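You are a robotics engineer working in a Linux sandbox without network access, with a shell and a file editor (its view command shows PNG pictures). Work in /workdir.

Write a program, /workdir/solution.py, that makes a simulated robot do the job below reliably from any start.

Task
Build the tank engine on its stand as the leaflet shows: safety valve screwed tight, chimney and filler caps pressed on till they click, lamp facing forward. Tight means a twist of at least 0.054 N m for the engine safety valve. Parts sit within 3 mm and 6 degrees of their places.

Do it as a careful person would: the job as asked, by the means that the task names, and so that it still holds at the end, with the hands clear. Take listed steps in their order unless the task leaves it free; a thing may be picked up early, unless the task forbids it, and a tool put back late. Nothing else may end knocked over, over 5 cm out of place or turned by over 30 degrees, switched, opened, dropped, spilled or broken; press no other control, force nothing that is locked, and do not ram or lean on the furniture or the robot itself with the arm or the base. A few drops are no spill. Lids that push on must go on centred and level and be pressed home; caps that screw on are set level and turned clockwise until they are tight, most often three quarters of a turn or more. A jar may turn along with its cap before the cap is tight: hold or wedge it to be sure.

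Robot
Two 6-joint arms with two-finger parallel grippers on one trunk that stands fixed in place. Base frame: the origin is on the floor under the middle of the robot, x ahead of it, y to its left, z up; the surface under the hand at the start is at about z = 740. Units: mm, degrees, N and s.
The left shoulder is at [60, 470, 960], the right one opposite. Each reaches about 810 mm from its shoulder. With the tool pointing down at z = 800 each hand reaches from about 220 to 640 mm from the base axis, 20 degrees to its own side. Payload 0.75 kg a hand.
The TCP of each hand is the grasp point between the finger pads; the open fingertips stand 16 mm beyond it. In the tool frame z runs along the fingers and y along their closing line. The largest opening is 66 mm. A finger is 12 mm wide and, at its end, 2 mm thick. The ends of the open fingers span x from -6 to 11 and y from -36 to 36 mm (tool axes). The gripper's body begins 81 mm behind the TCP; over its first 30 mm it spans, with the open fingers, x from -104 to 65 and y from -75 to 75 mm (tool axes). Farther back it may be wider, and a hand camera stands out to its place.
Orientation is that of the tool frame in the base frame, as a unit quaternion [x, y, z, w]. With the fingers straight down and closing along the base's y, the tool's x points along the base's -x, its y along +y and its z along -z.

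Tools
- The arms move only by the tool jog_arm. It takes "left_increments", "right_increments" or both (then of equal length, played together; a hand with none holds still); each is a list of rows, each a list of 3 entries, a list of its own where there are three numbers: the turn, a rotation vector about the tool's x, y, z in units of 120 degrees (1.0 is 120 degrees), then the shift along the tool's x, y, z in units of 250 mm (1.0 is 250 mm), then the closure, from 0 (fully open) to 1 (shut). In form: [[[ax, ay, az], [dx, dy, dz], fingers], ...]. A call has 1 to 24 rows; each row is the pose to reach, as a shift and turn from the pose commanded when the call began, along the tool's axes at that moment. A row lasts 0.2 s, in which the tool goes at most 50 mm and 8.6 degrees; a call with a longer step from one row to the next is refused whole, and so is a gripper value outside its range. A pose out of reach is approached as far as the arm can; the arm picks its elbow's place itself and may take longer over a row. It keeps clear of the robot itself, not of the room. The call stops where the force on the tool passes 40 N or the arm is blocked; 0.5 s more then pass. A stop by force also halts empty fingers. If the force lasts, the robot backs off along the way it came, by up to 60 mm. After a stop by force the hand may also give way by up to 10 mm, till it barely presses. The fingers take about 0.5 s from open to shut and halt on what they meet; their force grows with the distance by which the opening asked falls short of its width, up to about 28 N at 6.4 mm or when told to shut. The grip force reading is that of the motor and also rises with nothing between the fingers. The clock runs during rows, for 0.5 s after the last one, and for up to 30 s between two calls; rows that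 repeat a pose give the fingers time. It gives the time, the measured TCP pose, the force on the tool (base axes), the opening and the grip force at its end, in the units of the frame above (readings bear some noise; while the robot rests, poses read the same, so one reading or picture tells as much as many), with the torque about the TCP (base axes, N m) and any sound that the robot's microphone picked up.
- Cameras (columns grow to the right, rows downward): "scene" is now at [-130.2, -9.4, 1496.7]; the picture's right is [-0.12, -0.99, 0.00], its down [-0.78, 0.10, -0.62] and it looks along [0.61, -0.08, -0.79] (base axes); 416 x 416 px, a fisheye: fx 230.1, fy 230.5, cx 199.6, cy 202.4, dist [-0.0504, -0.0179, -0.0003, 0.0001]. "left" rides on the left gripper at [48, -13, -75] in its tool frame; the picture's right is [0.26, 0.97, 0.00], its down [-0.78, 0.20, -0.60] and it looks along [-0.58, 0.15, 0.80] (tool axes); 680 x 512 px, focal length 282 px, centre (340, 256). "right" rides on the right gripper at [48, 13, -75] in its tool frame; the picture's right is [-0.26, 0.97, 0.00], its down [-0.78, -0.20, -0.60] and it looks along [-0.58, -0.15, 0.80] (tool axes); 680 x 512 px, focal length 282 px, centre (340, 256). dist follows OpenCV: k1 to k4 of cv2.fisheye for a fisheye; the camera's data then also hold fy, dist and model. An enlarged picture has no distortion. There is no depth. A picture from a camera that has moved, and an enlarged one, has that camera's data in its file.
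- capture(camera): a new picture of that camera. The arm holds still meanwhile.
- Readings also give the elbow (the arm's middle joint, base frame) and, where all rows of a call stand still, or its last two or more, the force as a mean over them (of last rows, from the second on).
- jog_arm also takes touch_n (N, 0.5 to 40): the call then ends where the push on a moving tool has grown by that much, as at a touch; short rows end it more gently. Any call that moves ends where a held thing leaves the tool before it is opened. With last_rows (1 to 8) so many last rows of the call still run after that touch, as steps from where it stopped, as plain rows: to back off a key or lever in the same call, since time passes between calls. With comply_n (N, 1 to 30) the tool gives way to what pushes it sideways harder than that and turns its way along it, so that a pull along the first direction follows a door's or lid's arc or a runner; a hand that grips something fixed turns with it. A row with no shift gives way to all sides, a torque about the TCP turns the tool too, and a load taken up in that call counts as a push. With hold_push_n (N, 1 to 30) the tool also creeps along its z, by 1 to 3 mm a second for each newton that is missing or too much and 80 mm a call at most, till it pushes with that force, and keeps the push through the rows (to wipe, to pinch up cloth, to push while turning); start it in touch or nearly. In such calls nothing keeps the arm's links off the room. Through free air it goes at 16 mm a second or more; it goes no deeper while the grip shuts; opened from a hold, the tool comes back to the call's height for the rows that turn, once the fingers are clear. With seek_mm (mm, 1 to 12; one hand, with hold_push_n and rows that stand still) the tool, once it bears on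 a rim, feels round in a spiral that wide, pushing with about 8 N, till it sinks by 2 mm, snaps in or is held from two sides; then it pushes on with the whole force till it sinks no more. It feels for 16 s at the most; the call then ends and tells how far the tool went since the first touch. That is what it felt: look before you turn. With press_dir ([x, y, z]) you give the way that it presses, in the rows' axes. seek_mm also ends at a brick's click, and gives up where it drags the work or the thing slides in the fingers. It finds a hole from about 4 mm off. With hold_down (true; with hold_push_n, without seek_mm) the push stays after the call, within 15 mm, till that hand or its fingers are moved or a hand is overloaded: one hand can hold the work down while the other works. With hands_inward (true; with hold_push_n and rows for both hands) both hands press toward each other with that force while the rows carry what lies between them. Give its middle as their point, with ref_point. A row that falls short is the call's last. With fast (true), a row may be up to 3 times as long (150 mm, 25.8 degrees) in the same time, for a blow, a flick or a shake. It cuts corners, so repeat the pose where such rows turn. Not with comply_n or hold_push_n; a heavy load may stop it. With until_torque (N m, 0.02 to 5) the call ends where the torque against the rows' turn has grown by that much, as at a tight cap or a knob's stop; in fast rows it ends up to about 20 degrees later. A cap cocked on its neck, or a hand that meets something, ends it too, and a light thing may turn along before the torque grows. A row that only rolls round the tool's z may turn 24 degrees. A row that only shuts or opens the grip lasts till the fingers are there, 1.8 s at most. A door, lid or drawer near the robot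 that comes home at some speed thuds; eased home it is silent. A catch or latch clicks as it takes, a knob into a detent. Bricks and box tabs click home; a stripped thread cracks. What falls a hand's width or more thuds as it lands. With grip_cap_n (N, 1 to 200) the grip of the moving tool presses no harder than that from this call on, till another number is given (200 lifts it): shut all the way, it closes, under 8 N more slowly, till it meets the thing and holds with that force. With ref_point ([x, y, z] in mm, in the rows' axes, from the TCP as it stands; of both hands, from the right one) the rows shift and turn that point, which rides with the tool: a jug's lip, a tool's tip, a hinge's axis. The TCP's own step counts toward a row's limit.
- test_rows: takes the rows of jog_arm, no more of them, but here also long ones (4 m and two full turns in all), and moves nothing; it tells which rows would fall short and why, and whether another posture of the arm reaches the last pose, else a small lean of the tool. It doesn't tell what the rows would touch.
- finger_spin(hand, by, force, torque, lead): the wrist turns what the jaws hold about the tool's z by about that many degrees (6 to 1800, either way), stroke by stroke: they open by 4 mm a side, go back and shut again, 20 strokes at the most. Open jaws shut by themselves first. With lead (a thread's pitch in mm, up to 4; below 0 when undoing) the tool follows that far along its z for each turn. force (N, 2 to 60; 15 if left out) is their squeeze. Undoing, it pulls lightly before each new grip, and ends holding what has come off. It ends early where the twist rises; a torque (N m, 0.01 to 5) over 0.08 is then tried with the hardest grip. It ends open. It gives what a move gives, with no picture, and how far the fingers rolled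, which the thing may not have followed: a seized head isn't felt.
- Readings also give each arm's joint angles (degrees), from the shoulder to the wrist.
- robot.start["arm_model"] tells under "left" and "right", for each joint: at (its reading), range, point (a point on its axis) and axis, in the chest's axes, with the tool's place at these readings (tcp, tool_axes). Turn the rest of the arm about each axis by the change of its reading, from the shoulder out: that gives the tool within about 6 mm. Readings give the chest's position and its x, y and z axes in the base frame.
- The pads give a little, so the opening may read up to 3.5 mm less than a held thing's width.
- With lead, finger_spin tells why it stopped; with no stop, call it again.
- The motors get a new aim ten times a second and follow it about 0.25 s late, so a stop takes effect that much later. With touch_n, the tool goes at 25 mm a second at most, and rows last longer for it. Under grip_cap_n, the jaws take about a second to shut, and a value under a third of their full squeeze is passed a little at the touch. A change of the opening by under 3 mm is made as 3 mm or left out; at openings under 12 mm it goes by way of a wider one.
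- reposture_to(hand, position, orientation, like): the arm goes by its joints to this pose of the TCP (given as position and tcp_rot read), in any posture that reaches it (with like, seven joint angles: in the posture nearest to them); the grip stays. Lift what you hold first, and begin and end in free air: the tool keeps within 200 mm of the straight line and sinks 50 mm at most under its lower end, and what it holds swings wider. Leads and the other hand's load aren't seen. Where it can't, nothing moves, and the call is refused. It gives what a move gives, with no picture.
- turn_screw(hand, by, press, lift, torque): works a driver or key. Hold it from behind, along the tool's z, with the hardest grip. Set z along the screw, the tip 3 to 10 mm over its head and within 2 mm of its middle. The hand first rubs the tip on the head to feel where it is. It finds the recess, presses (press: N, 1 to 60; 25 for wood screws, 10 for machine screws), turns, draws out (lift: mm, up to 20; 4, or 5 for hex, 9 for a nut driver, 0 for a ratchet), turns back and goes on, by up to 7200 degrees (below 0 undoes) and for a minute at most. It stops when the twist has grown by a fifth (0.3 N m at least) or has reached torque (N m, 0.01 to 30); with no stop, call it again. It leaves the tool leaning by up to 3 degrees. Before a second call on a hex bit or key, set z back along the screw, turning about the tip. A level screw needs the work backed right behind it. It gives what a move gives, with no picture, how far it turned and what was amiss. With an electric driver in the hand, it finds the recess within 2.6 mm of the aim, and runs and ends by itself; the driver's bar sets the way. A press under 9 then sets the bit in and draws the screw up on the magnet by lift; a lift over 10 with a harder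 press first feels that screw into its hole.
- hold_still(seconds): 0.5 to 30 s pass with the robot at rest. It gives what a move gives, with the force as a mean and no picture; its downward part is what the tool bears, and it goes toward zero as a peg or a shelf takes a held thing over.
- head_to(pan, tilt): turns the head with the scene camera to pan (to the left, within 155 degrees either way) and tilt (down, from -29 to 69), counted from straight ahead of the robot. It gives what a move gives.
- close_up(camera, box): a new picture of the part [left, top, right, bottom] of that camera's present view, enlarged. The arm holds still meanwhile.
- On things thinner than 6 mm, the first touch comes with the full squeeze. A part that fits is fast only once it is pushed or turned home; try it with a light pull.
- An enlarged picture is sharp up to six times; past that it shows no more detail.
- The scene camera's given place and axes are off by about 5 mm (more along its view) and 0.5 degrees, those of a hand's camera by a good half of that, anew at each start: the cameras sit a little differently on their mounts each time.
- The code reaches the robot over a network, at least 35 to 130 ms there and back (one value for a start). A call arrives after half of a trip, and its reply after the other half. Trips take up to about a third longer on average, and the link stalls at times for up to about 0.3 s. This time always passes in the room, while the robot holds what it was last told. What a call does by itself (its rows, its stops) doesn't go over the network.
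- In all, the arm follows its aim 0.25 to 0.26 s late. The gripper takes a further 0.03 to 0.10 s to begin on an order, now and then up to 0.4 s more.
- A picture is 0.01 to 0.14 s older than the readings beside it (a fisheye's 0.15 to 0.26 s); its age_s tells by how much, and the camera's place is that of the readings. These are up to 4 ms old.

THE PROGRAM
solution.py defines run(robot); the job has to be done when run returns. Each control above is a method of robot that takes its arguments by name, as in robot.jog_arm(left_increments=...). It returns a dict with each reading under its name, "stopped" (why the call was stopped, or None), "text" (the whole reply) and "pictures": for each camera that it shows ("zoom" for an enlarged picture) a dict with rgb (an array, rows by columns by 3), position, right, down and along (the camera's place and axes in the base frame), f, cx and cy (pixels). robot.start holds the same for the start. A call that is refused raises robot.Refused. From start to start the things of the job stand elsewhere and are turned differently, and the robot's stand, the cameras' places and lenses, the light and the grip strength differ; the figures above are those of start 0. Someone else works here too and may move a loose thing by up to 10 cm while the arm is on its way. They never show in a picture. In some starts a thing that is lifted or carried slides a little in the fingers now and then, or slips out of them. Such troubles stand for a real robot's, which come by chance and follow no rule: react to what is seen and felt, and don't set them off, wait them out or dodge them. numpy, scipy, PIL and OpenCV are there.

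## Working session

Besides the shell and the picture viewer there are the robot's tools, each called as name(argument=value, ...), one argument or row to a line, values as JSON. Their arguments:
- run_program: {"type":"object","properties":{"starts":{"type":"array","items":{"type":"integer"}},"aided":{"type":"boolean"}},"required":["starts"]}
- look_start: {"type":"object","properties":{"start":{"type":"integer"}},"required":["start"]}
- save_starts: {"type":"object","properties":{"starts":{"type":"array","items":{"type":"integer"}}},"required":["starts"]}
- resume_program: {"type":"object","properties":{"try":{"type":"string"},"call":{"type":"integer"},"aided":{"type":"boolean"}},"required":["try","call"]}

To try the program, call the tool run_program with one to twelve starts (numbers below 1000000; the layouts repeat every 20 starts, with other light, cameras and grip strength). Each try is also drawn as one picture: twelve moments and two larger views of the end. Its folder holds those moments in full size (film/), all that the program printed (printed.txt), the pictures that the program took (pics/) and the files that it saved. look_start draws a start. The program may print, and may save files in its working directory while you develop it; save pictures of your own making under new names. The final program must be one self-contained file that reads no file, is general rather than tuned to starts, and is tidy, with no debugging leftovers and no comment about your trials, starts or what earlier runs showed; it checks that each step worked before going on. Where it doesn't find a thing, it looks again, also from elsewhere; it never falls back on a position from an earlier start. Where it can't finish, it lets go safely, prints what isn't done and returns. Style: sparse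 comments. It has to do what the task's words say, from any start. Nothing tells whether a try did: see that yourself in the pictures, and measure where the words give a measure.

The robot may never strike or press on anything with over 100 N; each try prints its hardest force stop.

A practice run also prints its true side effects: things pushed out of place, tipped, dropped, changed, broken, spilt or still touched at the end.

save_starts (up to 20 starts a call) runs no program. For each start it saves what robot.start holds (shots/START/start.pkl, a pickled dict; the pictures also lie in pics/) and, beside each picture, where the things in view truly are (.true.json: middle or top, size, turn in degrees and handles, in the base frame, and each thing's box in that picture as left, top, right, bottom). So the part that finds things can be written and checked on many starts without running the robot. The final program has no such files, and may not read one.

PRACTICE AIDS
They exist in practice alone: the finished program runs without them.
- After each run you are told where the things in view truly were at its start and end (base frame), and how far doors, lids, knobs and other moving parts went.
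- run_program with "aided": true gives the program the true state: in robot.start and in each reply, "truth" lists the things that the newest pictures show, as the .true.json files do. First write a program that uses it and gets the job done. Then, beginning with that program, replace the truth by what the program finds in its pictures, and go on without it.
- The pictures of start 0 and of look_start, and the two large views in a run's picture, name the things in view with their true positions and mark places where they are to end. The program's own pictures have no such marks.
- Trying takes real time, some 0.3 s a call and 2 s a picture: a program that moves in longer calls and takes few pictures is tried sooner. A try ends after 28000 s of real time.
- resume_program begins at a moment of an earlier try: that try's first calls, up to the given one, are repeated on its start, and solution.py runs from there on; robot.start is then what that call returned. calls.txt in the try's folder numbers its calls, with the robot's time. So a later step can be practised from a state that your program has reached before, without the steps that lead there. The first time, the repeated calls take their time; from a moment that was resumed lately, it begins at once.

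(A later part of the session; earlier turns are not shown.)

run_program(
  starts=[74,69,64,66,77,65,61,73,63,76,78,60],
  aided=true,
)

```text
start 74: the program ran to its end; ended at 1884 s after 1121 calls; force stops 0; side effects: none; picture: runs/036_start74/film.png
truly, at the start (base frame, mm): wheelset middle [361.0, 164.0, 770.0], turned -133.0 degrees; wheelset middle [322.0, 65.0, 765.0], turned 149.0 degrees; engine chassis middle [400.0, -178.0, 770.0], turned -94.0 degrees; side tank middle [460.0, 95.0, 767.0], turned -90.0 degrees; side tank middle [491.0, 216.0, 765.0], turned -103.0 degrees; smokebox middle [669.0, -39.0, 775.0], turned 2.0 degrees; engine boiler middle [630.0, 185.0, 779.0], turned -112.0 degrees; gas tank middle [699.0, -517.0, 764.0], turned -78.0 degrees; engine cab middle [585.0, -380.0, 791.0], turned -94.0 degrees; coal bunker middle [404.0, -504.0, 767.0], turned -3.0 degrees; cab roof middle [485.0, -474.0, 761.0], turned -163.0 degrees; steam dome middle [356.0, -575.0, 757.0], turned -12.0 degrees; sand dome middle [337.0, -470.0, 760.0], turned -34.0 degrees; head lamp middle [661.0, -95.0, 747.0], turned -89.0 degrees; footplate toolbox middle [342.0, -431.0, 758.0], turned 170.0 degrees; engine safety valve middle [564.0, 123.0, 757.0], turned 102.0 degrees
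truly, at the end (base frame, mm): wheelset middle [531.0, -224.0, 784.0], turned -90.0 degrees; engine chassis middle [532.0, -177.0, 796.0], turned -90.0 degrees; side tank middle [498.0, -176.0, 828.0], turned -90.0 degrees; side tank middle [566.0, -176.0, 828.0], turned -89.0 degrees; smokebox middle [531.0, -95.0, 845.0], turned -90.0 degrees; engine boiler middle [532.0, -174.0, 843.0], turned -90.0 degrees; engine cab middle [532.0, -254.0, 852.0], turned -90.0 degrees; cab roof middle [531.0, -254.0, 900.0], turned 90.0 degrees; steam dome middle [531.0, -171.0, 881.0], turned 127.0 degrees; sand dome middle [531.0, -137.0, 879.0], turned -153.0 degrees; engine safety valve middle [532.0, -207.0, 885.0], turned 79.0 degrees; engine chimney middle [531.0, -98.0, 895.0], turned 164.0 degrees; filler cap middle [566.0, -136.0, 845.0], turned 111.0 degrees
undone []

start 69: the program ran to its end; ended at 1574 s after 945 calls; force stops 1, the hardest at 40 N; side effects: none; picture: runs/036_start69/film.png
truly, at the start (base frame, mm): wheelset middle [369.0, 203.0, 770.0], turned 136.0 degrees; wheelset middle [445.0, 317.0, 765.0], turned 40.0 degrees; engine chassis middle [400.0, -78.0, 770.0], turned -94.0 degrees; side tank middle [460.0, 195.0, 767.0], turned -90.0 degrees; side tank middle [515.0, 195.0, 767.0], turned -89.0 degrees; smokebox middle [590.0, 174.0, 784.0], turned -86.0 degrees; engine boiler middle [750.0, 218.0, 773.0], turned -123.0 degrees; gas tank middle [673.0, -337.0, 764.0], turned -44.0 degrees; engine cab middle [564.0, -320.0, 791.0], turned -45.0 degrees; coal bunker middle [323.0, -238.0, 766.0], turned 84.0 degrees; cab roof middle [359.0, -362.0, 761.0], turned -65.0 degrees; steam dome middle [441.0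, -315.0, 762.0], turned -97.0 degrees; sand dome middle [476.0, -382.0, 760.0], turned 84.0 degrees; head lamp middle [632.0, 30.0, 761.0], turned -60.0 degrees; footplate toolbox middle [316.0, -176.0, 749.0], turned -74.0 degrees; engine safety valve middle [582.0, 277.0, 757.0], turned 46.0 degrees
truly, at the end (base frame, mm): wheelset middle [530.0, -125.0, 784.0], turned -90.0 degrees; wheelset middle [530.0, -34.0, 784.0], turned -90.0 degrees; engine chassis middle [529.0, -77.0, 796.0], turned -90.0 degrees; side tank middle [564.0, -77.0, 828.0], turned -90.0 degrees; side tank middle [495.0, -77.0, 828.0], turned -90.0 degrees; smokebox middle [529.0, 3.0, 845.0], turned -90.0 degrees; engine boiler middle [529.0, -75.0, 843.0], turned -90.0 degrees; engine cab middle [529.0, -155.0, 852.0], turned -90.0 degrees; cab roof middle [529.0, -154.0, 900.0], turned 90.0 degrees; steam dome middle [529.0, -71.0, 881.0], turned -89.0 degrees; sand dome middle [529.0, -37.0, 879.0], turned 14.0 degrees; head lamp middle [529.0, 34.0, 822.0], turned -90.0 degrees; footplate toolbox middle [493.0, 5.0, 819.0], turned 91.0 degrees; engine safety valve middle [529.0, -108.0, 885.0], turned 113.0 degrees; engine chimney middle [529.0, 0.0, 895.0], turned -58.0 degrees; filler cap middle [564.0, -37.0, 845.0], turned 79.0 degrees
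undone []

start 64: the program crashed; ended at 3615 s after 1861 calls; force stops 1, the hardest at 40 N; side effects: none; picture: runs/036_start64/film.png
truly, at the start (base frame, mm): wheelset middle [351.0, 159.0, 770.0], turned -145.0 degrees; wheelset middle [484.0, 224.0, 770.0], turned 176.0 degrees; engine chassis middle [313.0, -116.0, 770.0], turned 97.0 degrees; side tank middle [468.0, 81.0, 767.0], turned -171.0 degrees; side tank middle [375.0, 249.0, 767.0], turned -167.0 degrees; smokebox middle [624.0, 25.0, 765.0], turned -83.0 degrees; engine boiler middle [585.0, 233.0, 779.0], turned -15.0 degrees; gas tank middle [509.0, -487.0, 773.0], turned -82.0 degrees; engine cab middle [713.0, -422.0, 782.0], turned 37.0 degrees; coal bunker middle [400.0, -310.0, 767.0], turned 100.0 degrees; cab roof middle [301.0, -395.0, 761.0], turned 146.0 degrees; steam dome middle [444.0, -449.0, 762.0], turned -152.0 degrees; sand dome middle [388.0, -377.0, 760.0], turned 48.0 degrees; head lamp middle [555.0, -531.0, 747.0], turned 180.0 degrees; footplate toolbox middle [406.0, -189.0, 758.0], turned 109.0 degrees; engine safety valve middle [609.0, -255.0, 748.0], turned 162.0 degrees
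truly, at the end (base frame, mm): wheelset middle [480.0, -85.0, 784.0], turned 90.0 degrees; wheelset middle [480.0, -175.0, 784.0], turned -90.0 degrees; engine chassis middle [480.0, -128.0, 796.0], turned -90.0 degrees; side tank middle [446.0, -127.0, 828.0], turned -90.0 degrees; smokebox middle [480.0, -47.0, 845.0], turned -90.0 degrees; engine boiler middle [480.0, -124.0, 843.0], turned -90.0 degrees; engine cab middle [479.0, -205.0, 852.0], turned 90.0 degrees; cab roof middle [301.0, -395.0, 761.0], turned 146.0 degrees; steam dome middle [479.0, -122.0, 881.0], turned 40.0 degrees; sand dome middle [480.0, -88.0, 879.0], turned -18.0 degrees; footplate toolbox middle [444.0, -44.0, 819.0], turned 90.0 degrees; engine safety valve middle [479.0, -157.0, 885.0], turned 82.0 degrees; engine chimney middle [469.0, -370.0, 773.0], turned -77.0 degrees; tank engine board middle [435.0, -130.0, 750.0], turned -90.0 degrees; erecting stand middle [480.0, -130.0, 766.0], turned -90.0 degrees; leaflet middle [761.0, -113.0, 873.0], turned -90.0 degrees

start 66: the program ran to its end; ended at 1967 s after 1098 calls; force stops 0; side effects: none; picture: runs/036_start66/film.png
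truly, at the start (base frame, mm): wheelset middle [292.0, 349.0, 770.0], turned 153.0 degrees; wheelset middle [429.0, 213.0, 770.0], turned -72.0 degrees; engine chassis middle [350.0, 22.0, 770.0], turned -94.0 degrees; side tank middle [412.0, 408.0, 765.0], turned 22.0 degrees; side tank middle [438.0, 304.0, 767.0], turned 38.0 degrees; smokebox middle [640.0, 195.0, 764.0], turned 117.0 degrees; engine boiler middle [610.0, 331.0, 779.0], turned -54.0 degrees; gas tank middle [553.0, -65.0, 773.0], turned -94.0 degrees; engine cab middle [575.0, -343.0, 791.0], turned -107.0 degrees; coal bunker middle [423.0, -180.0, 767.0], turned -94.0 degrees; cab roof middle [399.0, -289.0, 761.0], turned -87.0 degrees; sand dome middle [365.0, -173.0, 760.0], turned -138.0 degrees; footplate toolbox middle [303.0, -380.0, 748.0], turned 29.0 degrees; engine safety valve middle [614.0, -14.0, 748.0], turned 157.0 degrees; engine chimney middle [527.0, -190.0, 759.0], turned -51.0 degrees; filler cap middle [601.0, -138.0, 746.0], turned 14.0 degrees
truly, at the end (base frame, mm): engine chassis middle [479.0, 23.0, 796.0], turned -90.0 degrees; side tank middle [445.0, 24.0, 828.0], turned -90.0 degrees; side tank middle [513.0, 24.0, 828.0], turned -90.0 degrees; smokebox middle [480.0, 104.0, 845.0], turned -90.0 degrees; engine boiler middle [479.0, 26.0, 843.0], turned -91.0 degrees; gas tank middle [479.0, -54.0, 834.0], turned -143.0 degrees; engine cab middle [479.0, -54.0, 852.0], turned -90.0 degrees; coal bunker middle [479.0, -88.0, 828.0], turned -90.0 degrees; cab roof middle [479.0, -54.0, 900.0], turned 90.0 degrees; steam dome middle [479.0, 30.0, 881.0], turned -175.0 degrees; sand dome middle [480.0, 63.0, 879.0], turned -10.0 degrees; head lamp middle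 [479.0, 134.0, 822.0], turned -91.0 degrees; footplate toolbox middle [444.0, 106.0, 819.0], turned -90.0 degrees; engine safety valve middle [479.0, -6.0, 885.0], turned 121.0 degrees; engine chimney middle [480.0, 101.0, 895.0], turned -172.0 degrees; filler cap middle [445.0, 64.0, 845.0], turned 33.0 degrees
undone []

start 77: the program ran to its end; ended at 1671 s after 981 calls; force stops 1, the hardest at 40 N; side effects: none; picture: runs/036_start77/film.png
truly, at the start (base frame, mm): wheelset middle [359.0, 190.0, 770.0], turned 120.0 degrees; wheelset middle [332.0, 407.0, 761.0], turned 93.0 degrees; engine chassis middle [400.0, -78.0, 770.0], turned -94.0 degrees; side tank middle [505.0, 100.0, 767.0], turned 11.0 degrees; side tank middle [487.0, 257.0, 767.0], turned 146.0 degrees; smokebox middle [720.0, 189.0, 775.0], turned 50.0 degrees; engine boiler middle [607.0, 306.0, 779.0], turned -26.0 degrees; gas tank middle [591.0, -365.0, 773.0], turned 13.0 degrees; engine cab middle [757.0, -358.0, 782.0], turned 94.0 degrees; coal bunker middle [317.0, -325.0, 764.0], turned -130.0 degrees; cab roof middle [375.0, -416.0, 761.0], turned 0.0 degrees; steam dome middle [366.0, -254.0, 762.0], turned 161.0 degrees; sand dome middle [418.0, -326.0, 760.0], turned -37.0 degrees; head lamp middle [613.0, -440.0, 761.0], turned -130.0 degrees; engine safety valve middle [669.0, 84.0, 748.0], turned 97.0 degrees; engine chimney middle [630.0, -357.0, 759.0], turned 180.0 degrees
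truly, at the end (base frame, mm): wheelset middle [530.0, -35.0, 784.0], turned 90.0 degrees; engine chassis middle [530.0, -78.0, 796.0], turned -90.0 degrees; side tank middle [495.0, -78.0, 828.0], turned -90.0 degrees; smokebox middle [530.0, 3.0, 845.0], turned -90.0 degrees; engine boiler middle [530.0, -75.0, 843.0], turned -90.0 degrees; engine cab middle [530.0, -156.0, 852.0], turned 90.0 degrees; cab roof middle [530.0, -155.0, 900.0], turned 90.0 degrees; sand dome middle [530.0, -38.0, 879.0], turned -93.0 degrees; head lamp middle [530.0, 33.0, 822.0], turned -90.0 degrees; engine safety valve middle [530.0, -108.0, 885.0], turned 70.0 degrees; engine chimney middle [530.0, 0.0, 895.0], turned -158.0 degrees; filler cap middle [565.0, -38.0, 846.0], turned 149.0 degrees
undone []

start 65: the program ran to its end; ended at 1925 s after 1116 calls; force stops 0; side effects: none; picture: runs/036_start65/film.png
truly, at the start (base frame, mm): wheelset middle [288.0, 346.0, 765.0], turned 82.0 degrees; wheelset middle [342.0, 253.0, 770.0], turned 133.0 degrees; engine chassis middle [350.0, 72.0, 770.0], turned -94.0 degrees; side tank middle [413.0, 291.0, 767.0], turned -80.0 degrees; side tank middle [426.0, 419.0, 767.0], turned 160.0 degrees; smokebox middle [575.0, 210.0, 784.0], turned 11.0 degrees; engine boiler middle [635.0, 451.0, 760.0], turned 101.0 degrees; gas tank middle [698.0, -200.0, 764.0], turned -112.0 degrees; engine cab middle [679.0, -287.0, 782.0], turned 78.0 degrees; coal bunker middle [307.0, -116.0, 767.0], turned 5.0 degrees; cab roof middle [300.0, -249.0, 761.0], turned 7.0 degrees; steam dome middle [381.0, -209.0, 762.0], turned 92.0 degrees; sand dome middle [374.0, -337.0, 750.0], turned -44.0 degrees; head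 lamp middle [557.0, -134.0, 761.0], turned 140.0 degrees; footplate toolbox middle [368.0, -136.0, 758.0], turned -38.0 degrees; engine safety valve middle [601.0, 297.0, 751.0], turned -92.0 degrees
truly, at the end (base frame, mm): engine chassis middle [482.0, 71.0, 796.0], turned -90.0 degrees; side tank middle [516.0, 72.0, 828.0], turned -89.0 degrees; side tank middle [447.0, 72.0, 828.0], turned -90.0 degrees; smokebox middle [481.0, 152.0, 845.0], turned -90.0 degrees; engine boiler middle [482.0, 74.0, 843.0], turned -90.0 degrees; engine cab middle [482.0, -6.0, 852.0], turned 90.0 degrees; coal bunker middle [482.0, -39.0, 828.0], turned -90.0 degrees; cab roof middle [481.0, -6.0, 900.0], turned -90.0 degrees; steam dome middle [482.0, 77.0, 881.0], turned -106.0 degrees; sand dome middle [481.0, 111.0, 879.0], turned 150.0 degrees; head lamp middle [481.0, 182.0, 822.0], turned -91.0 degrees; footplate toolbox middle [445.0, 154.0, 819.0], turned -90.0 degrees; engine safety valve middle [482.0, 41.0, 885.0], turned 35.0 degrees; engine chimney middle [481.0, 149.0, 895.0], turned -174.0 degrees; filler cap middle [447.0, 112.0, 845.0], turned 63.0 degrees; filler cap middle [516.0, 112.0, 845.0], turned 89.0 degrees
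undone []

start 61: the program ran to its end; ended at 1551 s after 929 calls; force stops 0; side effects: none; picture: runs/036_start61/film.png
truly, at the start (base frame, mm): wheelset middle [514.0, 319.0, 765.0], turned 177.0 degrees; wheelset middle [327.0, 317.0, 765.0], turned -139.0 degrees; engine chassis middle [400.0, -78.0, 770.0], turned -94.0 degrees; side tank middle [460.0, 195.0, 767.0], turned -90.0 degrees; side tank middle [387.0, 158.0, 767.0], turned -102.0 degrees; smokebox middle [678.0, 195.0, 775.0], turned 42.0 degrees; engine boiler middle [590.0, 220.0, 782.0], turned -94.0 degrees; gas tank middle [563.0, -382.0, 773.0], turned -79.0 degrees; engine cab middle [774.0, -395.0, 782.0], turned -29.0 degrees; coal bunker middle [373.0, -277.0, 767.0], turned 178.0 degrees; cab roof middle [388.0, -466.0, 760.0], turned 56.0 degrees; steam dome middle [513.0, -330.0, 762.0], turned 101.0 degrees; head lamp middle [588.0, -247.0, 761.0], turned 178.0 degrees; footplate toolbox middle [376.0, -362.0, 758.0], turned -162.0 degrees; engine safety valve middle [654.0, 124.0, 748.0], turned 3.0 degrees; engine chimney middle [626.0, -334.0, 759.0], turned 116.0 degrees
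truly, at the end (base frame, mm): wheelset middle [530.0, -125.0, 784.0], turned -90.0 degrees; engine chassis middle [530.0, -77.0, 796.0], turned -89.0 degrees; side tank middle [564.0, -77.0, 828.0], turned -89.0 degrees; side tank middle [495.0, -78.0, 828.0], turned -89.0 degrees; smokebox middle [528.0, 4.0, 845.0], turned -89.0 degrees; engine boiler middle [530.0, -74.0, 843.0], turned -90.0 degrees; engine cab middle [530.0, -155.0, 852.0], turned 91.0 degrees; cab roof middle [530.0, -155.0, 900.0], turned -89.0 degrees; sand dome middle [530.0, -37.0, 879.0], turned -95.0 degrees; head lamp middle [529.0, 34.0, 822.0], turned -88.0 degrees; footplate toolbox middle [493.0, 5.0, 819.0], turned 91.0 degrees; engine chimney middle [528.0, 1.0, 895.0], turned -179.0 degrees; filler cap middle [563.0, -37.0, 845.0], turned -124.0 degrees
undone []

start 73: the program ran to its end; ended at 1999 s after 1066 calls; force stops 3, the hardest at 49 N; side effects: none; picture: runs/036_start73/film.png
truly, at the start (base frame, mm): wheelset middle [329.0, 466.0, 765.0], turned 8.0 degrees; wheelset middle [373.0, 249.0, 770.0], turned 0.0 degrees; engine chassis middle [350.0, 72.0, 770.0], turned -94.0 degrees; side tank middle [410.0, 345.0, 767.0], turned -90.0 degrees; side tank middle [477.0, 358.0, 767.0], turned 82.0 degrees; smokebox middle [635.0, 293.0, 760.0], turned -131.0 degrees; engine boiler middle [620.0, 403.0, 779.0], turned 175.0 degrees; gas tank middle [522.0, -357.0, 753.0], turned -176.0 degrees; engine cab middle [535.0, -130.0, 791.0], turned -94.0 degrees; coal bunker middle [250.0, -284.0, 749.0], turned -167.0 degrees; cab roof middle [336.0, -150.0, 761.0], turned -18.0 degrees; steam dome middle [264.0, -195.0, 757.0],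 turned -87.0 degrees; footplate toolbox middle [415.0, -257.0, 758.0], turned 91.0 degrees; engine safety valve middle [534.0, 461.0, 750.0], turned 176.0 degrees; engine chimney middle [613.0, 58.0, 750.0], turned 73.0 degrees; filler cap middle [615.0, -10.0, 746.0], turned -37.0 degrees
truly, at the end (base frame, mm): engine chassis middle [479.0, 73.0, 796.0], turned -90.0 degrees; side tank middle [513.0, 74.0, 828.0], turned -89.0 degrees; side tank middle [444.0, 73.0, 828.0], turned -90.0 degrees; smokebox middle [479.0, 154.0, 845.0], turned -90.0 degrees; engine boiler middle [479.0, 76.0, 843.0], turned -90.0 degrees; engine cab middle [478.0, -5.0, 852.0], turned -90.0 degrees; coal bunker middle [479.0, -38.0, 828.0], turned 90.0 degrees; cab roof middle [478.0, -5.0, 900.0], turned -90.0 degrees; steam dome middle [478.0, 79.0, 881.0], turned 180.0 degrees; sand dome middle [479.0, 112.0, 879.0], turned -20.0 degrees; head lamp middle [479.0, 184.0, 822.0], turned -90.0 degrees; footplate toolbox middle [442.0, 156.0, 819.0], turned 90.0 degrees; engine safety valve middle [478.0, 43.0, 885.0], turned -11.0 degrees; engine chimney middle [479.0, 151.0, 895.0], turned 19.0 degrees; filler cap middle [513.0, 113.0, 846.0], turned 147.0 degrees
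undone []

start 63: the program ran to its end; ended at 2486 s after 1465 calls; force stops 5, the hardest at 40 N; side effects: none; picture: runs/036_start63/film.png
truly, at the start (base frame, mm): wheelset middle [403.0, 310.0, 770.0], turned -47.0 degrees; wheelset middle [431.0, 20.0, 770.0], turned -8.0 degrees; engine chassis middle [335.0, 33.0, 765.0], turned 90.0 degrees; side tank middle [389.0, 253.0, 767.0], turned -179.0 degrees; side tank middle [495.0, 339.0, 767.0], turned 99.0 degrees; smokebox middle [695.0, 267.0, 775.0], turned 122.0 degrees; engine boiler middle [590.0, 270.0, 782.0], turned -94.0 degrees; gas tank middle [665.0, -236.0, 764.0], turned 61.0 degrees; engine cab middle [588.0, -259.0, 791.0], turned 157.0 degrees; coal bunker middle [476.0, -215.0, 767.0], turned -10.0 degrees; cab roof middle [354.0, -387.0, 761.0], turned -143.0 degrees; steam dome middle [315.0, -272.0, 753.0], turned -30.0 degrees; sand dome middle [297.0, -174.0, 750.0], turned 68.0 degrees; head lamp middle [624.0, 51.0, 761.0], turned -95.0 degrees; footplate toolbox middle [417.0, -139.0, 758.0], turned -179.0 degrees; engine safety valve middle [569.0, 152.0, 757.0], turned -20.0 degrees
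truly, at the end (base frame, mm): engine chassis middle [528.0, -27.0, 796.0], turned -89.0 degrees; side tank middle [493.0, -27.0, 828.0], turned -89.0 degrees; side tank middle [562.0, -26.0, 828.0], turned -89.0 degrees; smokebox middle [527.0, 54.0, 845.0], turned -90.0 degrees; engine boiler middle [528.0, -25.0, 843.0], turned -89.0 degrees; engine cab middle [529.0, -105.0, 852.0], turned -89.0 degrees; cab roof middle [529.0, -105.0, 900.0], turned 91.0 degrees; steam dome middle [528.0, -22.0, 881.0], turned -132.0 degrees; sand dome middle [527.0, 12.0, 879.0], turned -143.0 degrees; head lamp middle [527.0, 83.0, 822.0], turned -89.0 degrees; footplate toolbox middle [491.0, 55.0, 819.0], turned -88.0 degrees; engine safety valve middle [528.0, -58.0, 885.0], turned 39.0 degrees; engine chimney middle [527.0, 51.0, 895.0], turned 27.0 degrees; filler cap middle [562.0, 13.0, 846.0], turned -54.0 degrees; filler cap middle [493.0, 13.0, 845.0], turned 93.0 degrees
undone ['right filler cap']

start 76: the program ran to its end; ended at 2253 s after 1308 calls; force stops 8, the hardest at 40 N; side effects: none; picture: runs/036_start76/film.png
truly, at the start (base frame, mm): wheelset middle [325.0, 276.0, 765.0], turned 114.0 degrees; wheelset middle [380.0, 99.0, 770.0], turned 57.0 degrees; engine chassis middle [400.0, -78.0, 770.0], turned -94.0 degrees; side tank middle [471.0, 129.0, 767.0], turned -82.0 degrees; side tank middle [515.0, 195.0, 767.0], turned -89.0 degrees; smokebox middle [666.0, 205.0, 780.0], turned -128.0 degrees; engine boiler middle [542.0, 307.0, 779.0], turned 165.0 degrees; gas tank middle [610.0, -335.0, 773.0], turned -171.0 degrees; engine cab middle [689.0, -143.0, 779.0], turned -6.0 degrees; coal bunker middle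 [500.0, -286.0, 767.0], turned 153.0 degrees; cab roof middle [410.0, -417.0, 761.0], turned -140.0 degrees; steam dome middle [344.0, -327.0, 762.0], turned -9.0 degrees; sand dome middle [526.0, -346.0, 760.0], turned 178.0 degrees; head lamp middle [771.0, -365.0, 752.0], turned -171.0 degrees; footplate toolbox middle [396.0, -244.0, 758.0], turned 89.0 degrees; engine safety valve middle [622.0, -219.0, 757.0], turned 91.0 degrees
truly, at the end (base frame, mm): engine chassis middle [527.0, -79.0, 796.0], turned -90.0 degrees; side tank middle [492.0, -79.0, 828.0], turned -90.0 degrees; side tank middle [561.0, -79.0, 828.0], turned -90.0 degrees; smokebox middle [527.0, 2.0, 845.0], turned -90.0 degrees; engine boiler middle [527.0, -76.0, 843.0], turned -90.0 degrees; engine cab middle [527.0, -156.0, 852.0], turned -89.0 degrees; cab roof middle [527.0, -156.0, 900.0], turned 90.0 degrees; steam dome middle [527.0, -73.0, 881.0], turned -115.0 degrees; sand dome middle [527.0, -39.0, 879.0], turned 24.0 degrees; head lamp middle [527.0, 32.0, 822.0], turned -89.0 degrees; footplate toolbox middle [491.0, 4.0, 819.0], turned 90.0 degrees; engine chimney middle [527.0, -1.0, 895.0], turned 176.0 degrees; filler cap middle [492.0, -39.0, 846.0], turned 143.0 degrees; filler cap middle [561.0, -39.0, 846.0], turned -69.0 degrees
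undone ['right filler cap']

start 78: the program ran to its end; ended at 1590 s after 915 calls; force stops 0; side effects: none; picture: runs/036_start78/film.png
truly, at the start (base frame, mm): wheelset middle [293.0, 229.0, 765.0], turned -82.0 degrees; wheelset middle [379.0, 210.0, 770.0], turned -158.0 degrees; engine chassis middle [350.0, -128.0, 770.0], turned -94.0 degrees; side tank middle [437.0, 58.0, 767.0], turned 30.0 degrees; side tank middle [471.0, 202.0, 767.0], turned 120.0 degrees; smokebox middle [683.0, 178.0, 775.0], turned 170.0 degrees; engine boiler middle [584.0, 139.0, 779.0], turned -154.0 degrees; gas tank middle [536.0, -505.0, 773.0], turned -172.0 degrees; engine cab middle [767.0, -420.0, 782.0], turned -16.0 degrees; coal bunker middle [433.0, -326.0, 767.0], turned 57.0 degrees; cab roof middle [429.0, -475.0, 761.0], turned 1.0 degrees; steam dome middle [362.0, -507.0, 762.0], turned 31.0 degrees; sand dome middle [269.0, -225.0, 751.0], turned 63.0 degrees; head lamp middle [603.0, -329.0, 752.0], turned -120.0 degrees; footplate toolbox middle [411.0, -384.0, 758.0], turned -28.0 degrees; engine safety valve middle [618.0, -245.0, 748.0], turned -57.0 degrees
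truly, at the end (base frame, mm): wheelset middle [481.0, -175.0, 784.0], turned 90.0 degrees; engine chassis middle [481.0, -128.0, 796.0], turned -89.0 degrees; side tank middle [446.0, -128.0, 828.0], turned -89.0 degrees; side tank middle [515.0, -127.0, 828.0], turned -90.0 degrees; smokebox middle [480.0, -47.0, 845.0], turned -89.0 degrees; engine boiler middle [481.0, -125.0, 843.0], turned -90.0 degrees; engine cab middle [482.0, -205.0, 852.0], turned 91.0 degrees; coal bunker middle [482.0, -239.0, 828.0], turned -90.0 degrees; cab roof middle [482.0, -205.0, 900.0], turned -89.0 degrees; sand dome middle [480.0, -88.0, 879.0], turned -135.0 degrees; head lamp middle [480.0, -17.0, 822.0], turned -88.0 degrees; engine chimney middle [480.0, -50.0, 895.0], turned -97.0 degrees; filler cap middle [515.0, -87.0, 845.0], turned -101.0 degrees
undone []

start 60: the program ran to its end; ended at 2524 s after 1440 calls; force stops 0; side effects: none; picture: runs/036_start60/film.png
truly, at the start (base frame, mm): wheelset middle [385.0, 136.0, 771.0], turned -90.0 degrees; wheelset middle [321.0, -2.0, 765.0], turned -65.0 degrees; engine chassis middle [400.0, -178.0, 770.0], turned -94.0 degrees; side tank middle [449.0, 44.0, 767.0], turned 57.0 degrees; side tank middle [485.0, 161.0, 767.0], turned 134.0 degrees; smokebox middle [623.0, -64.0, 784.0], turned 78.0 degrees; engine boiler middle [635.0, 210.0, 779.0], turned 43.0 degrees; gas tank middle [602.0, -607.0, 753.0], turned 178.0 degrees; engine cab middle [585.0, -380.0, 791.0], turned -94.0 degrees; coal bunker middle [429.0, -582.0, 749.0], turned 82.0 degrees; cab roof middle [331.0, -453.0, 761.0], turned 179.0 degrees; sand dome middle [368.0, -346.0, 760.0], turned -92.0 degrees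; footplate toolbox middle [398.0, -414.0, 758.0], turned -180.0 degrees; engine safety valve middle [665.0, 92.0, 748.0], turned -167.0 degrees; engine chimney middle [654.0, -212.0, 755.0], turned -6.0 degrees; filler cap middle [653.0, -319.0, 746.0], turned -90.0 degrees
truly, at the end (base frame, mm): wheelset middle [532.0, -224.0, 784.0], turned -90.0 degrees; wheelset middle [531.0, -134.0, 784.0], turned 90.0 degrees; engine chassis middle [532.0, -177.0, 796.0], turned -89.0 degrees; side tank middle [497.0, -177.0, 828.0], turned -89.0 degrees; side tank middle [566.0, -176.0, 828.0], turned -89.0 degrees; smokebox middle [531.0, -97.0, 845.0], turned -89.0 degrees; engine boiler middle [532.0, -174.0, 843.0], turned -89.0 degrees; gas tank middle [533.0, -254.0, 834.0], turned -53.0 degrees; engine cab middle [533.0, -254.0, 852.0], turned 91.0 degrees; coal bunker middle [416.0, -252.0, 767.0], turned -169.0 degrees; cab roof middle [533.0, -254.0, 900.0], turned -89.0 degrees; sand dome middle [531.0, -137.0, 879.0], turned 157.0 degrees; head lamp middle [530.0, -66.0, 822.0], turned -86.0 degrees; footplate toolbox middle [494.0, -94.0, 819.0], turned 91.0 degrees; engine safety valve middle [532.0, -207.0, 885.0], turned 64.0 degrees; engine chimney middle [531.0, -99.0, 895.0], turned 169.0 degrees
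undone ['bunker']
```

```bash
cd /workdir; for s in 64 63 76 60; do echo "=== $s"; tail -5 runs/036_start$s/printed.txt | cut -c1-200; grep -E ">>>|BUG|NOT SEATED|RELIEVE|stopped" runs/036_start$s/trace.txt | cut -c1-170 | head -70; done
```

```text
=== 64
320 607s    RELIEVE [-42.7, 64.3, 46.7, 29.1, 30.4, 129.9] [-42.8, 44.5, 44.4, -8.4, 106.1, 142.9] 0.76 -1.37
536 984s >>> lamp: the lamp isn't in sight
575 1064s >>> lamp: there is no way to bring the lamp to its place
584 1086s >>> lamp: there is no way to bring the lamp to its place
591 1116s    ! jog_arm ['stopped in row 16 (right hand): the force on the tool passed its limit at 40 N (the readings are from after the stop); the commanded pose is now 
591 1116s >>> lamp: the right arm stopped: stopped in row 16 (right hand): the force on the tool passed its limit at 40 N (the readings are from after the stop); the comm
596 1124s >>> lamp: the lamp isn't where it was
609 1164s >>> lamp: the lamp isn't where it was
645 1238s >>> lamp: there is no way to bring the lamp to its place
656 1260s >>> lamp: there is no way to bring the lamp to its place
711 1390s >>> lamp: the lamp isn't in sight
768 1518s >>> lamp: the lamp isn't in sight
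843 1691s >>> lamp: the lamp isn't in sight
889 1787s >>> lamp: the lamp isn't in sight
963 1960s >>> lamp: the lamp isn't in sight
1009 2050s >>> lamp: the lamp isn't in sight
1281 2588s NOT SEATED steam dome m 0.77 [-0.9, -0.5, 0.6] [-3.3, 3.4, 0.5] hd -61 views 2 truth-me [0.9, 0.3, -0.2] t0 y40.0 cpu 904 wall 4211
1420 2774s >>> roof: there is no way to bring the roof to its place
1491 2927s >>> roof: the roof isn't in sight
1529 3001s >>> roof: the roof isn't where it was
1578 3108s >>> roof: the roof isn't in sight
1595 3159s >>> roof: the roof isn't where it was
1657 3296s >>> roof: the roof isn't in sight
1699 3362s >>> roof: the roof isn't in sight
1741 3429s >>> roof: the roof isn't in sight
1784 3496s >>> roof: the roof isn't in sight
1826 3561s >>> roof: the roof isn't in sight
=== 63
undone ['right filler cap']
885 1609s NOT SEATED steam dome m 0.81 [0.7, 0.9, 0.6] [3.7, -1.7, -0.1] hd -103 views 2 truth-me [-0.1, 1.4, -0.2] t0 y-122.0 cpu 178 wall 2555
928 1664s NOT SEATED steam dome m 0.78 [0.6, 0.2, -0.3] [3.2, -2.7, -0.4] hd -101 views 2 truth-me [0.1, 1.3, 0.0] t0 y-125.0 cpu 182 wall 2640
1163 2030s >>> right filler cap: the right filler cap didn't click
1180 2055s >>> right filler cap: the right filler cap didn't click
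1203 2087s >>> right filler cap: the right filler cap didn't click
1217 2106s >>> right filler cap: the right filler cap didn't click
1231 2124s    ! jog_arm ['stopped in row 4 (left hand): the force on the tool passed its limit at 40 N (the readings are from after the stop); the commanded pose is now t
1231 2124s >>> right filler cap: the left arm stopped: stopped in row 4 (left hand): the force on the tool passed its limit at 40 N (the readings are from after the stop)
1253 2156s >>> right filler cap: the right filler cap didn't click
1274 2184s >>> right filler cap: the right filler cap didn't click
1289 2206s    ! jog_arm ['stopped in row 4 (left hand): the force on the tool passed its limit at 40 N (the readings are from after the stop); the commanded pose is now t
1289 2206s >>> right filler cap: the left arm stopped: stopped in row 4 (left hand): the force on the tool passed its limit at 40 N (the readings are from after the stop)
1309 2234s    ! jog_arm ['stopped in row 4 (left hand): the force on the tool passed its limit at 40 N (the readings are from after the stop); the commanded pose is now t
1309 2234s >>> right filler cap: the left arm stopped: stopped in row 4 (left hand): the force on the tool passed its limit at 40 N (the readings are from after the stop)
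1328 2260s >>> right filler cap: the right filler cap didn't click
1342 2280s >>> right filler cap: the right filler cap didn't click
1357 2300s >>> right filler cap: the right filler cap didn't click
1371 2319s    ! jog_arm ['stopped in row 4 (left hand): the force on the tool passed its limit at 40 N (the readings are from after the stop); the commanded pose is now t
1371 2319s >>> right filler cap: the left arm stopped: stopped in row 4 (left hand): the force on the tool passed its limit at 40 N (the readings are from after the stop)
1387 2343s    ! jog_arm ['stopped in row 4 (left hand): the force on the tool passed its limit at 40 N (the readings are from after the stop); the commanded pose is now t
1387 2343s >>> right filler cap: the left arm stopped: stopped in row 4 (left hand): the force on the tool passed its limit at 40 N (the readings are from after the stop)
=== 76
undone ['right filler cap']
205 352s >>> cab: the fingers missed the cab
493 812s    ! jog_arm ['stopped in row 6 (right hand): the held thing left the tool; the commanded pose is now the measured one']
493 812s >>> boiler: the right arm stopped: stopped in row 6 (right hand): the held thing left the tool; the commanded pose is now the measured one
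923 1610s >>> right filler cap: something is in the hand's way
942 1643s    ! jog_arm ['stopped in row 4 (left hand): the force on the tool passed its limit at 40 N (the readings are from after the stop); the commanded pose is now th
942 1643s >>> right filler cap: the left arm stopped: stopped in row 4 (left hand): the force on the tool passed its limit at 40 N (the readings are from after the stop);
968 1684s    ! jog_arm ['stopped in row 4 (right hand): the force on the tool passed its limit at 40 N (the readings are from after the stop); the commanded pose is now t
968 1684s >>> right filler cap: the right arm stopped: stopped in row 4 (right hand): the force on the tool passed its limit at 40 N (the readings are from after the stop
987 1717s >>> right filler cap: the right filler cap didn't click
1010 1757s >>> right filler cap: the right filler cap didn't click
1032 1794s >>> right filler cap: the right filler cap didn't click
1051 1828s    ! jog_arm ['stopped in row 4 (right hand): the force on the tool passed its limit at 40 N (the readings are from after the stop); the commanded pose is now 
1051 1828s >>> right filler cap: the right arm stopped: stopped in row 4 (right hand): the force on the tool passed its limit at 40 N (the readings are from after the sto
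1071 1856s    ! jog_arm ['stopped in row 4 (right hand): the force on the tool passed its limit at 40 N (the readings are from after the stop); the commanded pose is now 
1071 1856s >>> right filler cap: the right arm stopped: stopped in row 4 (right hand): the force on the tool passed its limit at 40 N (the readings are from after the sto
1087 1881s    ! jog_arm ['stopped in row 4 (right hand): the force on the tool passed its limit at 40 N (the readings are from after the stop); the commanded pose is now 
1087 1881s >>> right filler cap: the right arm stopped: stopped in row 4 (right hand): the force on the tool passed its limit at 40 N (the readings are from after the sto
1105 1911s    ! jog_arm ['stopped in row 4 (left hand): the force on the tool passed its limit at 40 N (the readings are from after the stop); the commanded pose is now t
1105 1911s >>> right filler cap: the left arm stopped: stopped in row 4 (left hand): the force on the tool passed its limit at 40 N (the readings are from after the stop)
1129 1951s    ! jog_arm ['stopped in row 3 (right hand): the force on the tool passed its limit at 40 N (the readings are from after the stop); the commanded pose is now 
1129 1951s >>> right filler cap: the right arm stopped: stopped in row 3 (right hand): the force on the tool passed its limit at 40 N (the readings are from after the sto
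1154 1991s >>> right filler cap: the right filler cap didn't click
1177 2029s    ! jog_arm ['stopped in row 2 (left hand): the force on the tool passed its limit at 40 N (the readings are from after the stop); the commanded pose is now t
1177 2029s >>> right filler cap: the left arm stopped: stopped in row 2 (left hand): the force on the tool passed its limit at 40 N (the readings are from after the stop)
1198 2060s >>> right filler cap: the right filler cap didn't click
1255 2180s    ! jog_arm ['stopped in row 7 (right hand): the held thing left the tool; the commanded pose is now the measured one']
1255 2180s >>> chimney: the right arm stopped: stopped in row 7 (right hand): the held thing left the tool; the commanded pose is now the measured one
=== 60
undone ['bunker']
170 261s >>> left filler cap: the fingers didn't get round the cap
389 663s    ! jog_arm ['stopped in row 4 (right hand): the held thing left the tool; the commanded pose is now the measured one']
389 663s >>> left tank: the right arm stopped: stopped in row 4 (right hand): the held thing left the tool; the commanded pose is now the measured one
791 1456s >>> bunker: the bunker didn't go down
812 1490s >>> bunker: the bunker didn't go down
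857 1563s >>> bunker: the bunker didn't go down
877 1596s >>> bunker: the bunker didn't go down
924 1677s >>> bunker: the bunker didn't go down
942 1707s >>> bunker: the bunker didn't go down
987 1781s >>> bunker: the bunker didn't go down
1027 1851s >>> bunker: the bunker didn't go down
1048 1889s >>> bunker: the bunker didn't go down
1092 1965s >>> bunker: the bunker didn't go down
1110 1994s >>> bunker: the bunker didn't go down
1149 2059s >>> bunker: the bunker didn't go down
1171 2095s >>> bunker: the bunker didn't go down
1210 2156s >>> bunker: the bunker didn't go down
1257 2222s    ! jog_arm ['stopped in row 3 (right hand): the held thing left the tool; the commanded pose is now the measured one']
1257 2222s >>> cab: the right arm stopped: stopped in row 3 (right hand): the held thing left the tool; the commanded pose is now the measured one
```

```bash
cd /workdir; for s in 74 69 66 77 65 61 73 78; do echo "=== $s"; grep -E ">>>|BUG|NOT SEATED|RELIEVE" runs/036_start$s/trace.txt | cut -c1-150 | head -30; done; cat dev/hook.py | cut -c1-260
```

```text
=== 74
96 144s >>> lamp: the fingers didn't get round the lamp
108 162s >>> lamp: the fingers didn't get round the lamp
275 478s    RELIEVE [35.6, 65.4, 44.0, -12.9, 17.5, 18.9] [35.7, 45.2, 44.9, -47.3, 92.6, 55.1] 1.06 -1.02
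318 544s NOT SEATED chassis m 0.72 [-3.6, 0.7, -0.3] [-0.3, 0.2, -0.3] hd 90 views 2 truth-me [-2.2, -5.7, 1.3] t0 y90.0 cpu 132 wall 1115
515 830s NOT SEATED lamp m 0.78 [0.9, 0.4, 0.6] [0.1, 0.1, -3.8] hd 87 views 2 truth-me [-1.6, -7.2, 0.4] t0 y-94.0 cpu 147 wall 1635
=== 69
421 673s    RELIEVE [-23.6, 68.0, 37.9, 20.0, 32.6, -89.6] [-23.6, 48.2, 44.3, 40.2, 120.3, -30.1] 2.13 -0.77
849 1412s >>> right filler cap: the left arm stopped: stopped in row 4 (left hand): the force on the tool passed its limit at 40 N (the readings are f
=== 66
87 113s >>> front wheelset: the left arm stopped: stopped in row 15 (left hand): the held thing left the tool; the commanded pose is now the measured 
292 530s >>> chassis: the left arm stopped: stopped in row 5 (left hand): the held thing left the tool; the commanded pose is now the measured one
=== 77
214 359s >>> safety valve: the fingers missed the valve
412 695s    RELIEVE [-28.3, 59.3, 54.0, 36.8, 22.0, 140.4] [-28.1, 38.5, 45.8, 20.9, 102.5, 166.4] 0.58 -1.76
515 860s >>> safety valve: the right arm stopped: stopped in row 2 (right hand): the force on the tool passed its limit at 40 N (the readings are from
=== 65
308 554s NOT SEATED chassis m 0.74 [-4.3, 0.8, -0.2] [-0.3, 0.0, -0.1] hd 90 views 2 truth-me [-3.7, 0.6, 0.9] t0 y90.0 cpu 174 wall 1260
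362 628s NOT SEATED chassis m 0.71 [-5.1, 0.4, -0.1] [0.3, 0.1, -0.3] hd 90 views 2 truth-me [-3.8, 1.3, 0.8] t0 y90.0 cpu 176 wall 1411
554 907s NOT SEATED lamp m 0.82 [1.6, 0.1, 1.5] [-0.2, 0.2, 1.0] hd 91 views 2 truth-me [-3.6, -1.7, -0.5] t0 y-89.0 cpu 191 wall 1866
=== 61
765 1270s >>> cab: the right arm stopped: stopped in row 6 (right hand): the arm was blocked; the commanded pose is now the measured one
=== 73
417 732s >>> smokebox: the left arm stopped: stopped in row 2 (left hand): the force on the tool passed its limit at 49 N (the readings are from after
958 1816s >>> right filler cap: the left arm stopped: stopped in row 4 (left hand): the force on the tool passed its limit at 40 N (the readings are f
973 1836s >>> right filler cap: the left arm stopped: stopped in row 4 (left hand): the force on the tool passed its limit at 40 N (the readings are f
=== 78
"""logging wrappers for development runs"""
import sys; sys.path.insert(0,'/workdir/dev')
from dv import *
import i_build, g_scene, f_arm, e_search, h_plan
from i_build import *
class Spy:
    def __init__(s,robot,n=0): s.r=robot; s.n=n; s.start=robot.start; s.Refused=robot.Refused; s.truth={}; s.t=0; s.texts=[]
    def __getattr__(s,name):
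        f=getattr(s.r,name)
        def call(**k):
            s.n+=1; r=f(**k); s.t=r.get('time_s',s.t); t=r.get('truth') or []
            s.seen=t['things'] if isinstance(t,dict) else t
            extra=[l for l in r['text'].split('\n') if l and not l.startswith(('left','right','time','chest','head','stops so','truth','pic','The pic'))]
            if extra and name not in('capture','close_up'): say('   !',name,str(extra)[:400])
            if name not in('capture','close_up'): s.texts.append((s.n,r['text']))
            return r
        return call
G={}
def say(*a):
    print('%d %.0fs'%(G['spy'].n,G['spy'].t),*[np.round(x,1).tolist() if isinstance(x,np.ndarray) else '%.2f'%x if isinstance(x,float) else x for x in a],file=G['f'],flush=True)
def wrap(cls,name,after,before=None):
    f=getattr(cls,name)
    def g(*a,**k):
        b=before(*a,**k) if before else None; r=f(*a,**k); after(r,b,*a,**k); return r
    setattr(cls,name,g)
def snap(tag,view,bodies,others):
    os.makedirs('o',exist_ok=True); im=draw(view,bodies,others,count=400)
    cv2.imwrite('o/%04d_%s.jpg'%(G['spy'].n,tag.replace(' ','')),im[:,:,::-1],[1,88])
def state(B):
    spy=B.scene.robot; holders=[B.scene]+B.scene.arms
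    for h in holders: h.robot=None
    keep=[(a.picture,a.reply) for a in B.scene.arms]
    for a in B.scene.arms: a.picture=None; a.reply={k:v for k,v in a.reply.items() if k!='pictures'}
    import io; buf=io.BytesIO(); P=pickle.Pickler(buf); ids={id(v):k for k,v in SHAPES.items()}
    P.persistent_id=lambda o: ids.get(id(o)); P.dump(B)
    for h in holders: h.robot=spy
    for a,(p,r) in zip(B.scene.arms,keep): a.picture,a.reply=p,r
    return buf.getvalue()
def restore(data,robot=None):
    import io; U=pickle.Unpickler(io.BytesIO(data) if isinstance(data,bytes) else open(data,'rb')); U.persistent_load=SHAPES.get; B=U.load()
    for h in [B.scene]+B.scene.arms: h.robot=robot
    return B
def keep(B,tag):
    os.makedirs('s',exist_ok=True); open('s/%04d_%s.pkl'%(G['spy'].n,tag.replace(' ','')),'wb').write(state(B))
def truth_of(part):
    X=[x for x in getattr(G['spy'],'seen',[]) if NAMES.get(x['name'])==part.kind]
    if not X: return ''
    x=min(X,key=lambda x:norm(part.middle-x['centre'])); return 'truth-me %s t%s y%s'%((x['centre']-part.middle).round(1).tolist(),x['tilt'],x['yaw'])
def install(robot,n=0,pics=True):
    import traceback
    spy=G['spy']=Spy(robot,n); G['f']=open('trace.txt','w') if pics else sys.stdout; i_build.print=lambda *a:say('>>>',*a)
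    if G.get('done'): return spy
    G['done']=1
    def rec(r,b,arm,*a,**k): G['view']=r
    wrap(Arm,'close_up',rec)
    def looked(r,b,S,arm,*a,**k):
        G['view']=r; d=offset(arm.tool,b)
        if norm(d[:3])>.8 or norm(d[3:])>.3: say('   look',arm.hand,d)
        elif norm(d)==0: say('   look',arm.hand,'NOT LOCATED')
        snap('look',r,[S.bench]+S.built+S.loose+arm.fingers,[]); keep(G['B'],'look')
    def exam(r,T,S,arm,view,part):
        v=G['view']; e=evidence([v],part,S.things(part))
        say('  exam',part.kind,r,'m %.2f sh %.2f'%e[1:],np.r_[part.middle-part.at(T).middle,misturn(part.kind,T,part.T)],'up %.2f'%part.T[2,2],'riv',[round(float(h)) for h,_ in part.rivals],truth_of(part)); snap('exam_'+part.kind,v,[part],S.things(part))
    def load(r,b,S,arm):
        part=arm.load; v=G['view']; e=evidence([v],part,S.things(part)); R=np.kron(np.eye(2),arm.tool.T[:3,:3].T)
        say('  load',part.kind,r,'m %.2f sh %.2f'%e[1:],R@offset(part,arm.tool.T@b),'w',arm.width,truth_of(part)); snap('load_'+part.kind,v,[part],S.things(part))
    def seated(r,b,B,arm,part,name):
        v=G['view']; e=evidence([v],part,B.scene.things(part)); d=inv(B.seat_pose(name))@nearest_twin(part.kind,part.T,B.seat_pose(name))
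        say('SEATED' if r else 'NOT SEATED',name,'m %.2f'%e.match,d[:3,3],rotvec(d[:3,:3]),'hd %.0f'%heading(part.T),'views',len(part.sights),truth_of(part),'cpu %.0f'%time.process_time(),'wall %.0f'%(time.time()-T0)); snap('seat_'+name,v,[part],B.scene.things
    if pics:
        wrap(Scene,'look',looked,lambda S,arm,*a,**k:arm.tool.T)
        wrap(Scene,'confirm',exam,lambda S,arm,view,part:part.T); wrap(Scene,'look_at_load',load,lambda S,arm:arm.load.local)
        wrap(Builder,'seated',seated); wrap(Builder,'adopt',lambda r,b,B,part,name:(say('FITTED',name),keep(B,'after_'+name)))
        wrap(Scene,'find_parts',lambda r,b,S,v,*a,**k:(say('found',[p.kind for p in r],'missing',S.missing()),snap('parts',v,[S.bench]+S.loose,[]) if r else 0))
    def leg(r,b,P,*a,**k):
        say(' plan',P.part.kind,*(('none',) if r is None else (r.arm.hand,'cost',r.cost,'final' if r.final else 'stage %s'%r.target[:3,3].round(),'tilts %.0f %.0f'%(angle((r.source@r.grasp)[:3,2],-UP),angle((r.target@r.grasp)[:3,2],-UP)),'w',float(r.width))),'
    wrap(Planner,'first_leg',leg,lambda *a,**k:time.process_time()); wrap(Planner,'in_place',leg,lambda *a,**k:time.process_time())
    wrap(Arm,'follow',lambda r,b,arm,*a,**k:say('    follow',arm.load and arm.load.kind,(forward(arm.hand,arm.q)-forward(arm.hand,arm.intent))[:3,3],'q3 %.0f'%arm.q[2],'F %.0f'%norm(np.array(arm.reply[arm.hand+'_force']))))
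    wrap(Arm,'settle',lambda r,b,arm,T,way,pts,*a,**k:say('   settle',arm.short_of(T,pts),'calls',G['spy'].n-b),lambda *a,**k:G['spy'].n)
    wrap(Arm,'creep',lambda r,b,arm,T,p,*a,**k:say('    creep',-arm.short_of(T,p),rotvec(arm.tool.T[:3,:3]@T[:3,:3].T),'F %.0f'%norm(np.array(arm.reply[arm.hand+'_force']))))
    wrap(Arm,'stir',lambda r,b,arm,T,p:say('   STIR',r,-arm.short_of(T,p),'calls',G['spy'].n-b),lambda *a:G['spy'].n)
    wrap(Scene,'relieve',lambda r,b,S,arm:say('   RELIEVE',b,arm.q,overload(arm.hand,b,arm.payload),overload(arm.hand,arm.q,arm.payload)),lambda S,arm:arm.q)
    wrap(Arm,'press',lambda r,b,arm,way,p:say('   press',arm.clicked,-arm.short_of(b[0],p),'calls',G['spy'].n-b[1]),lambda arm,*a:(arm.tool.T,G['spy'].n))
    wrap(Arm,'grip',lambda r,b,arm,o,**k:say('    grip',float(o),'w',arm.width,'f',arm.reply[arm.hand+'_grip_force'],(arm.tool.T-b)[:3,3]),lambda arm,*a,**k:arm.tool.T)
    adv=Builder.advance
    def advance(B,*a):
        try: return adv(B,*a)
        except Setback: raise
        except Exception: say('BUG',traceback.format_exc()[-700:]); raise
    Builder.advance=advance
    return spy
T0=time.time()
```

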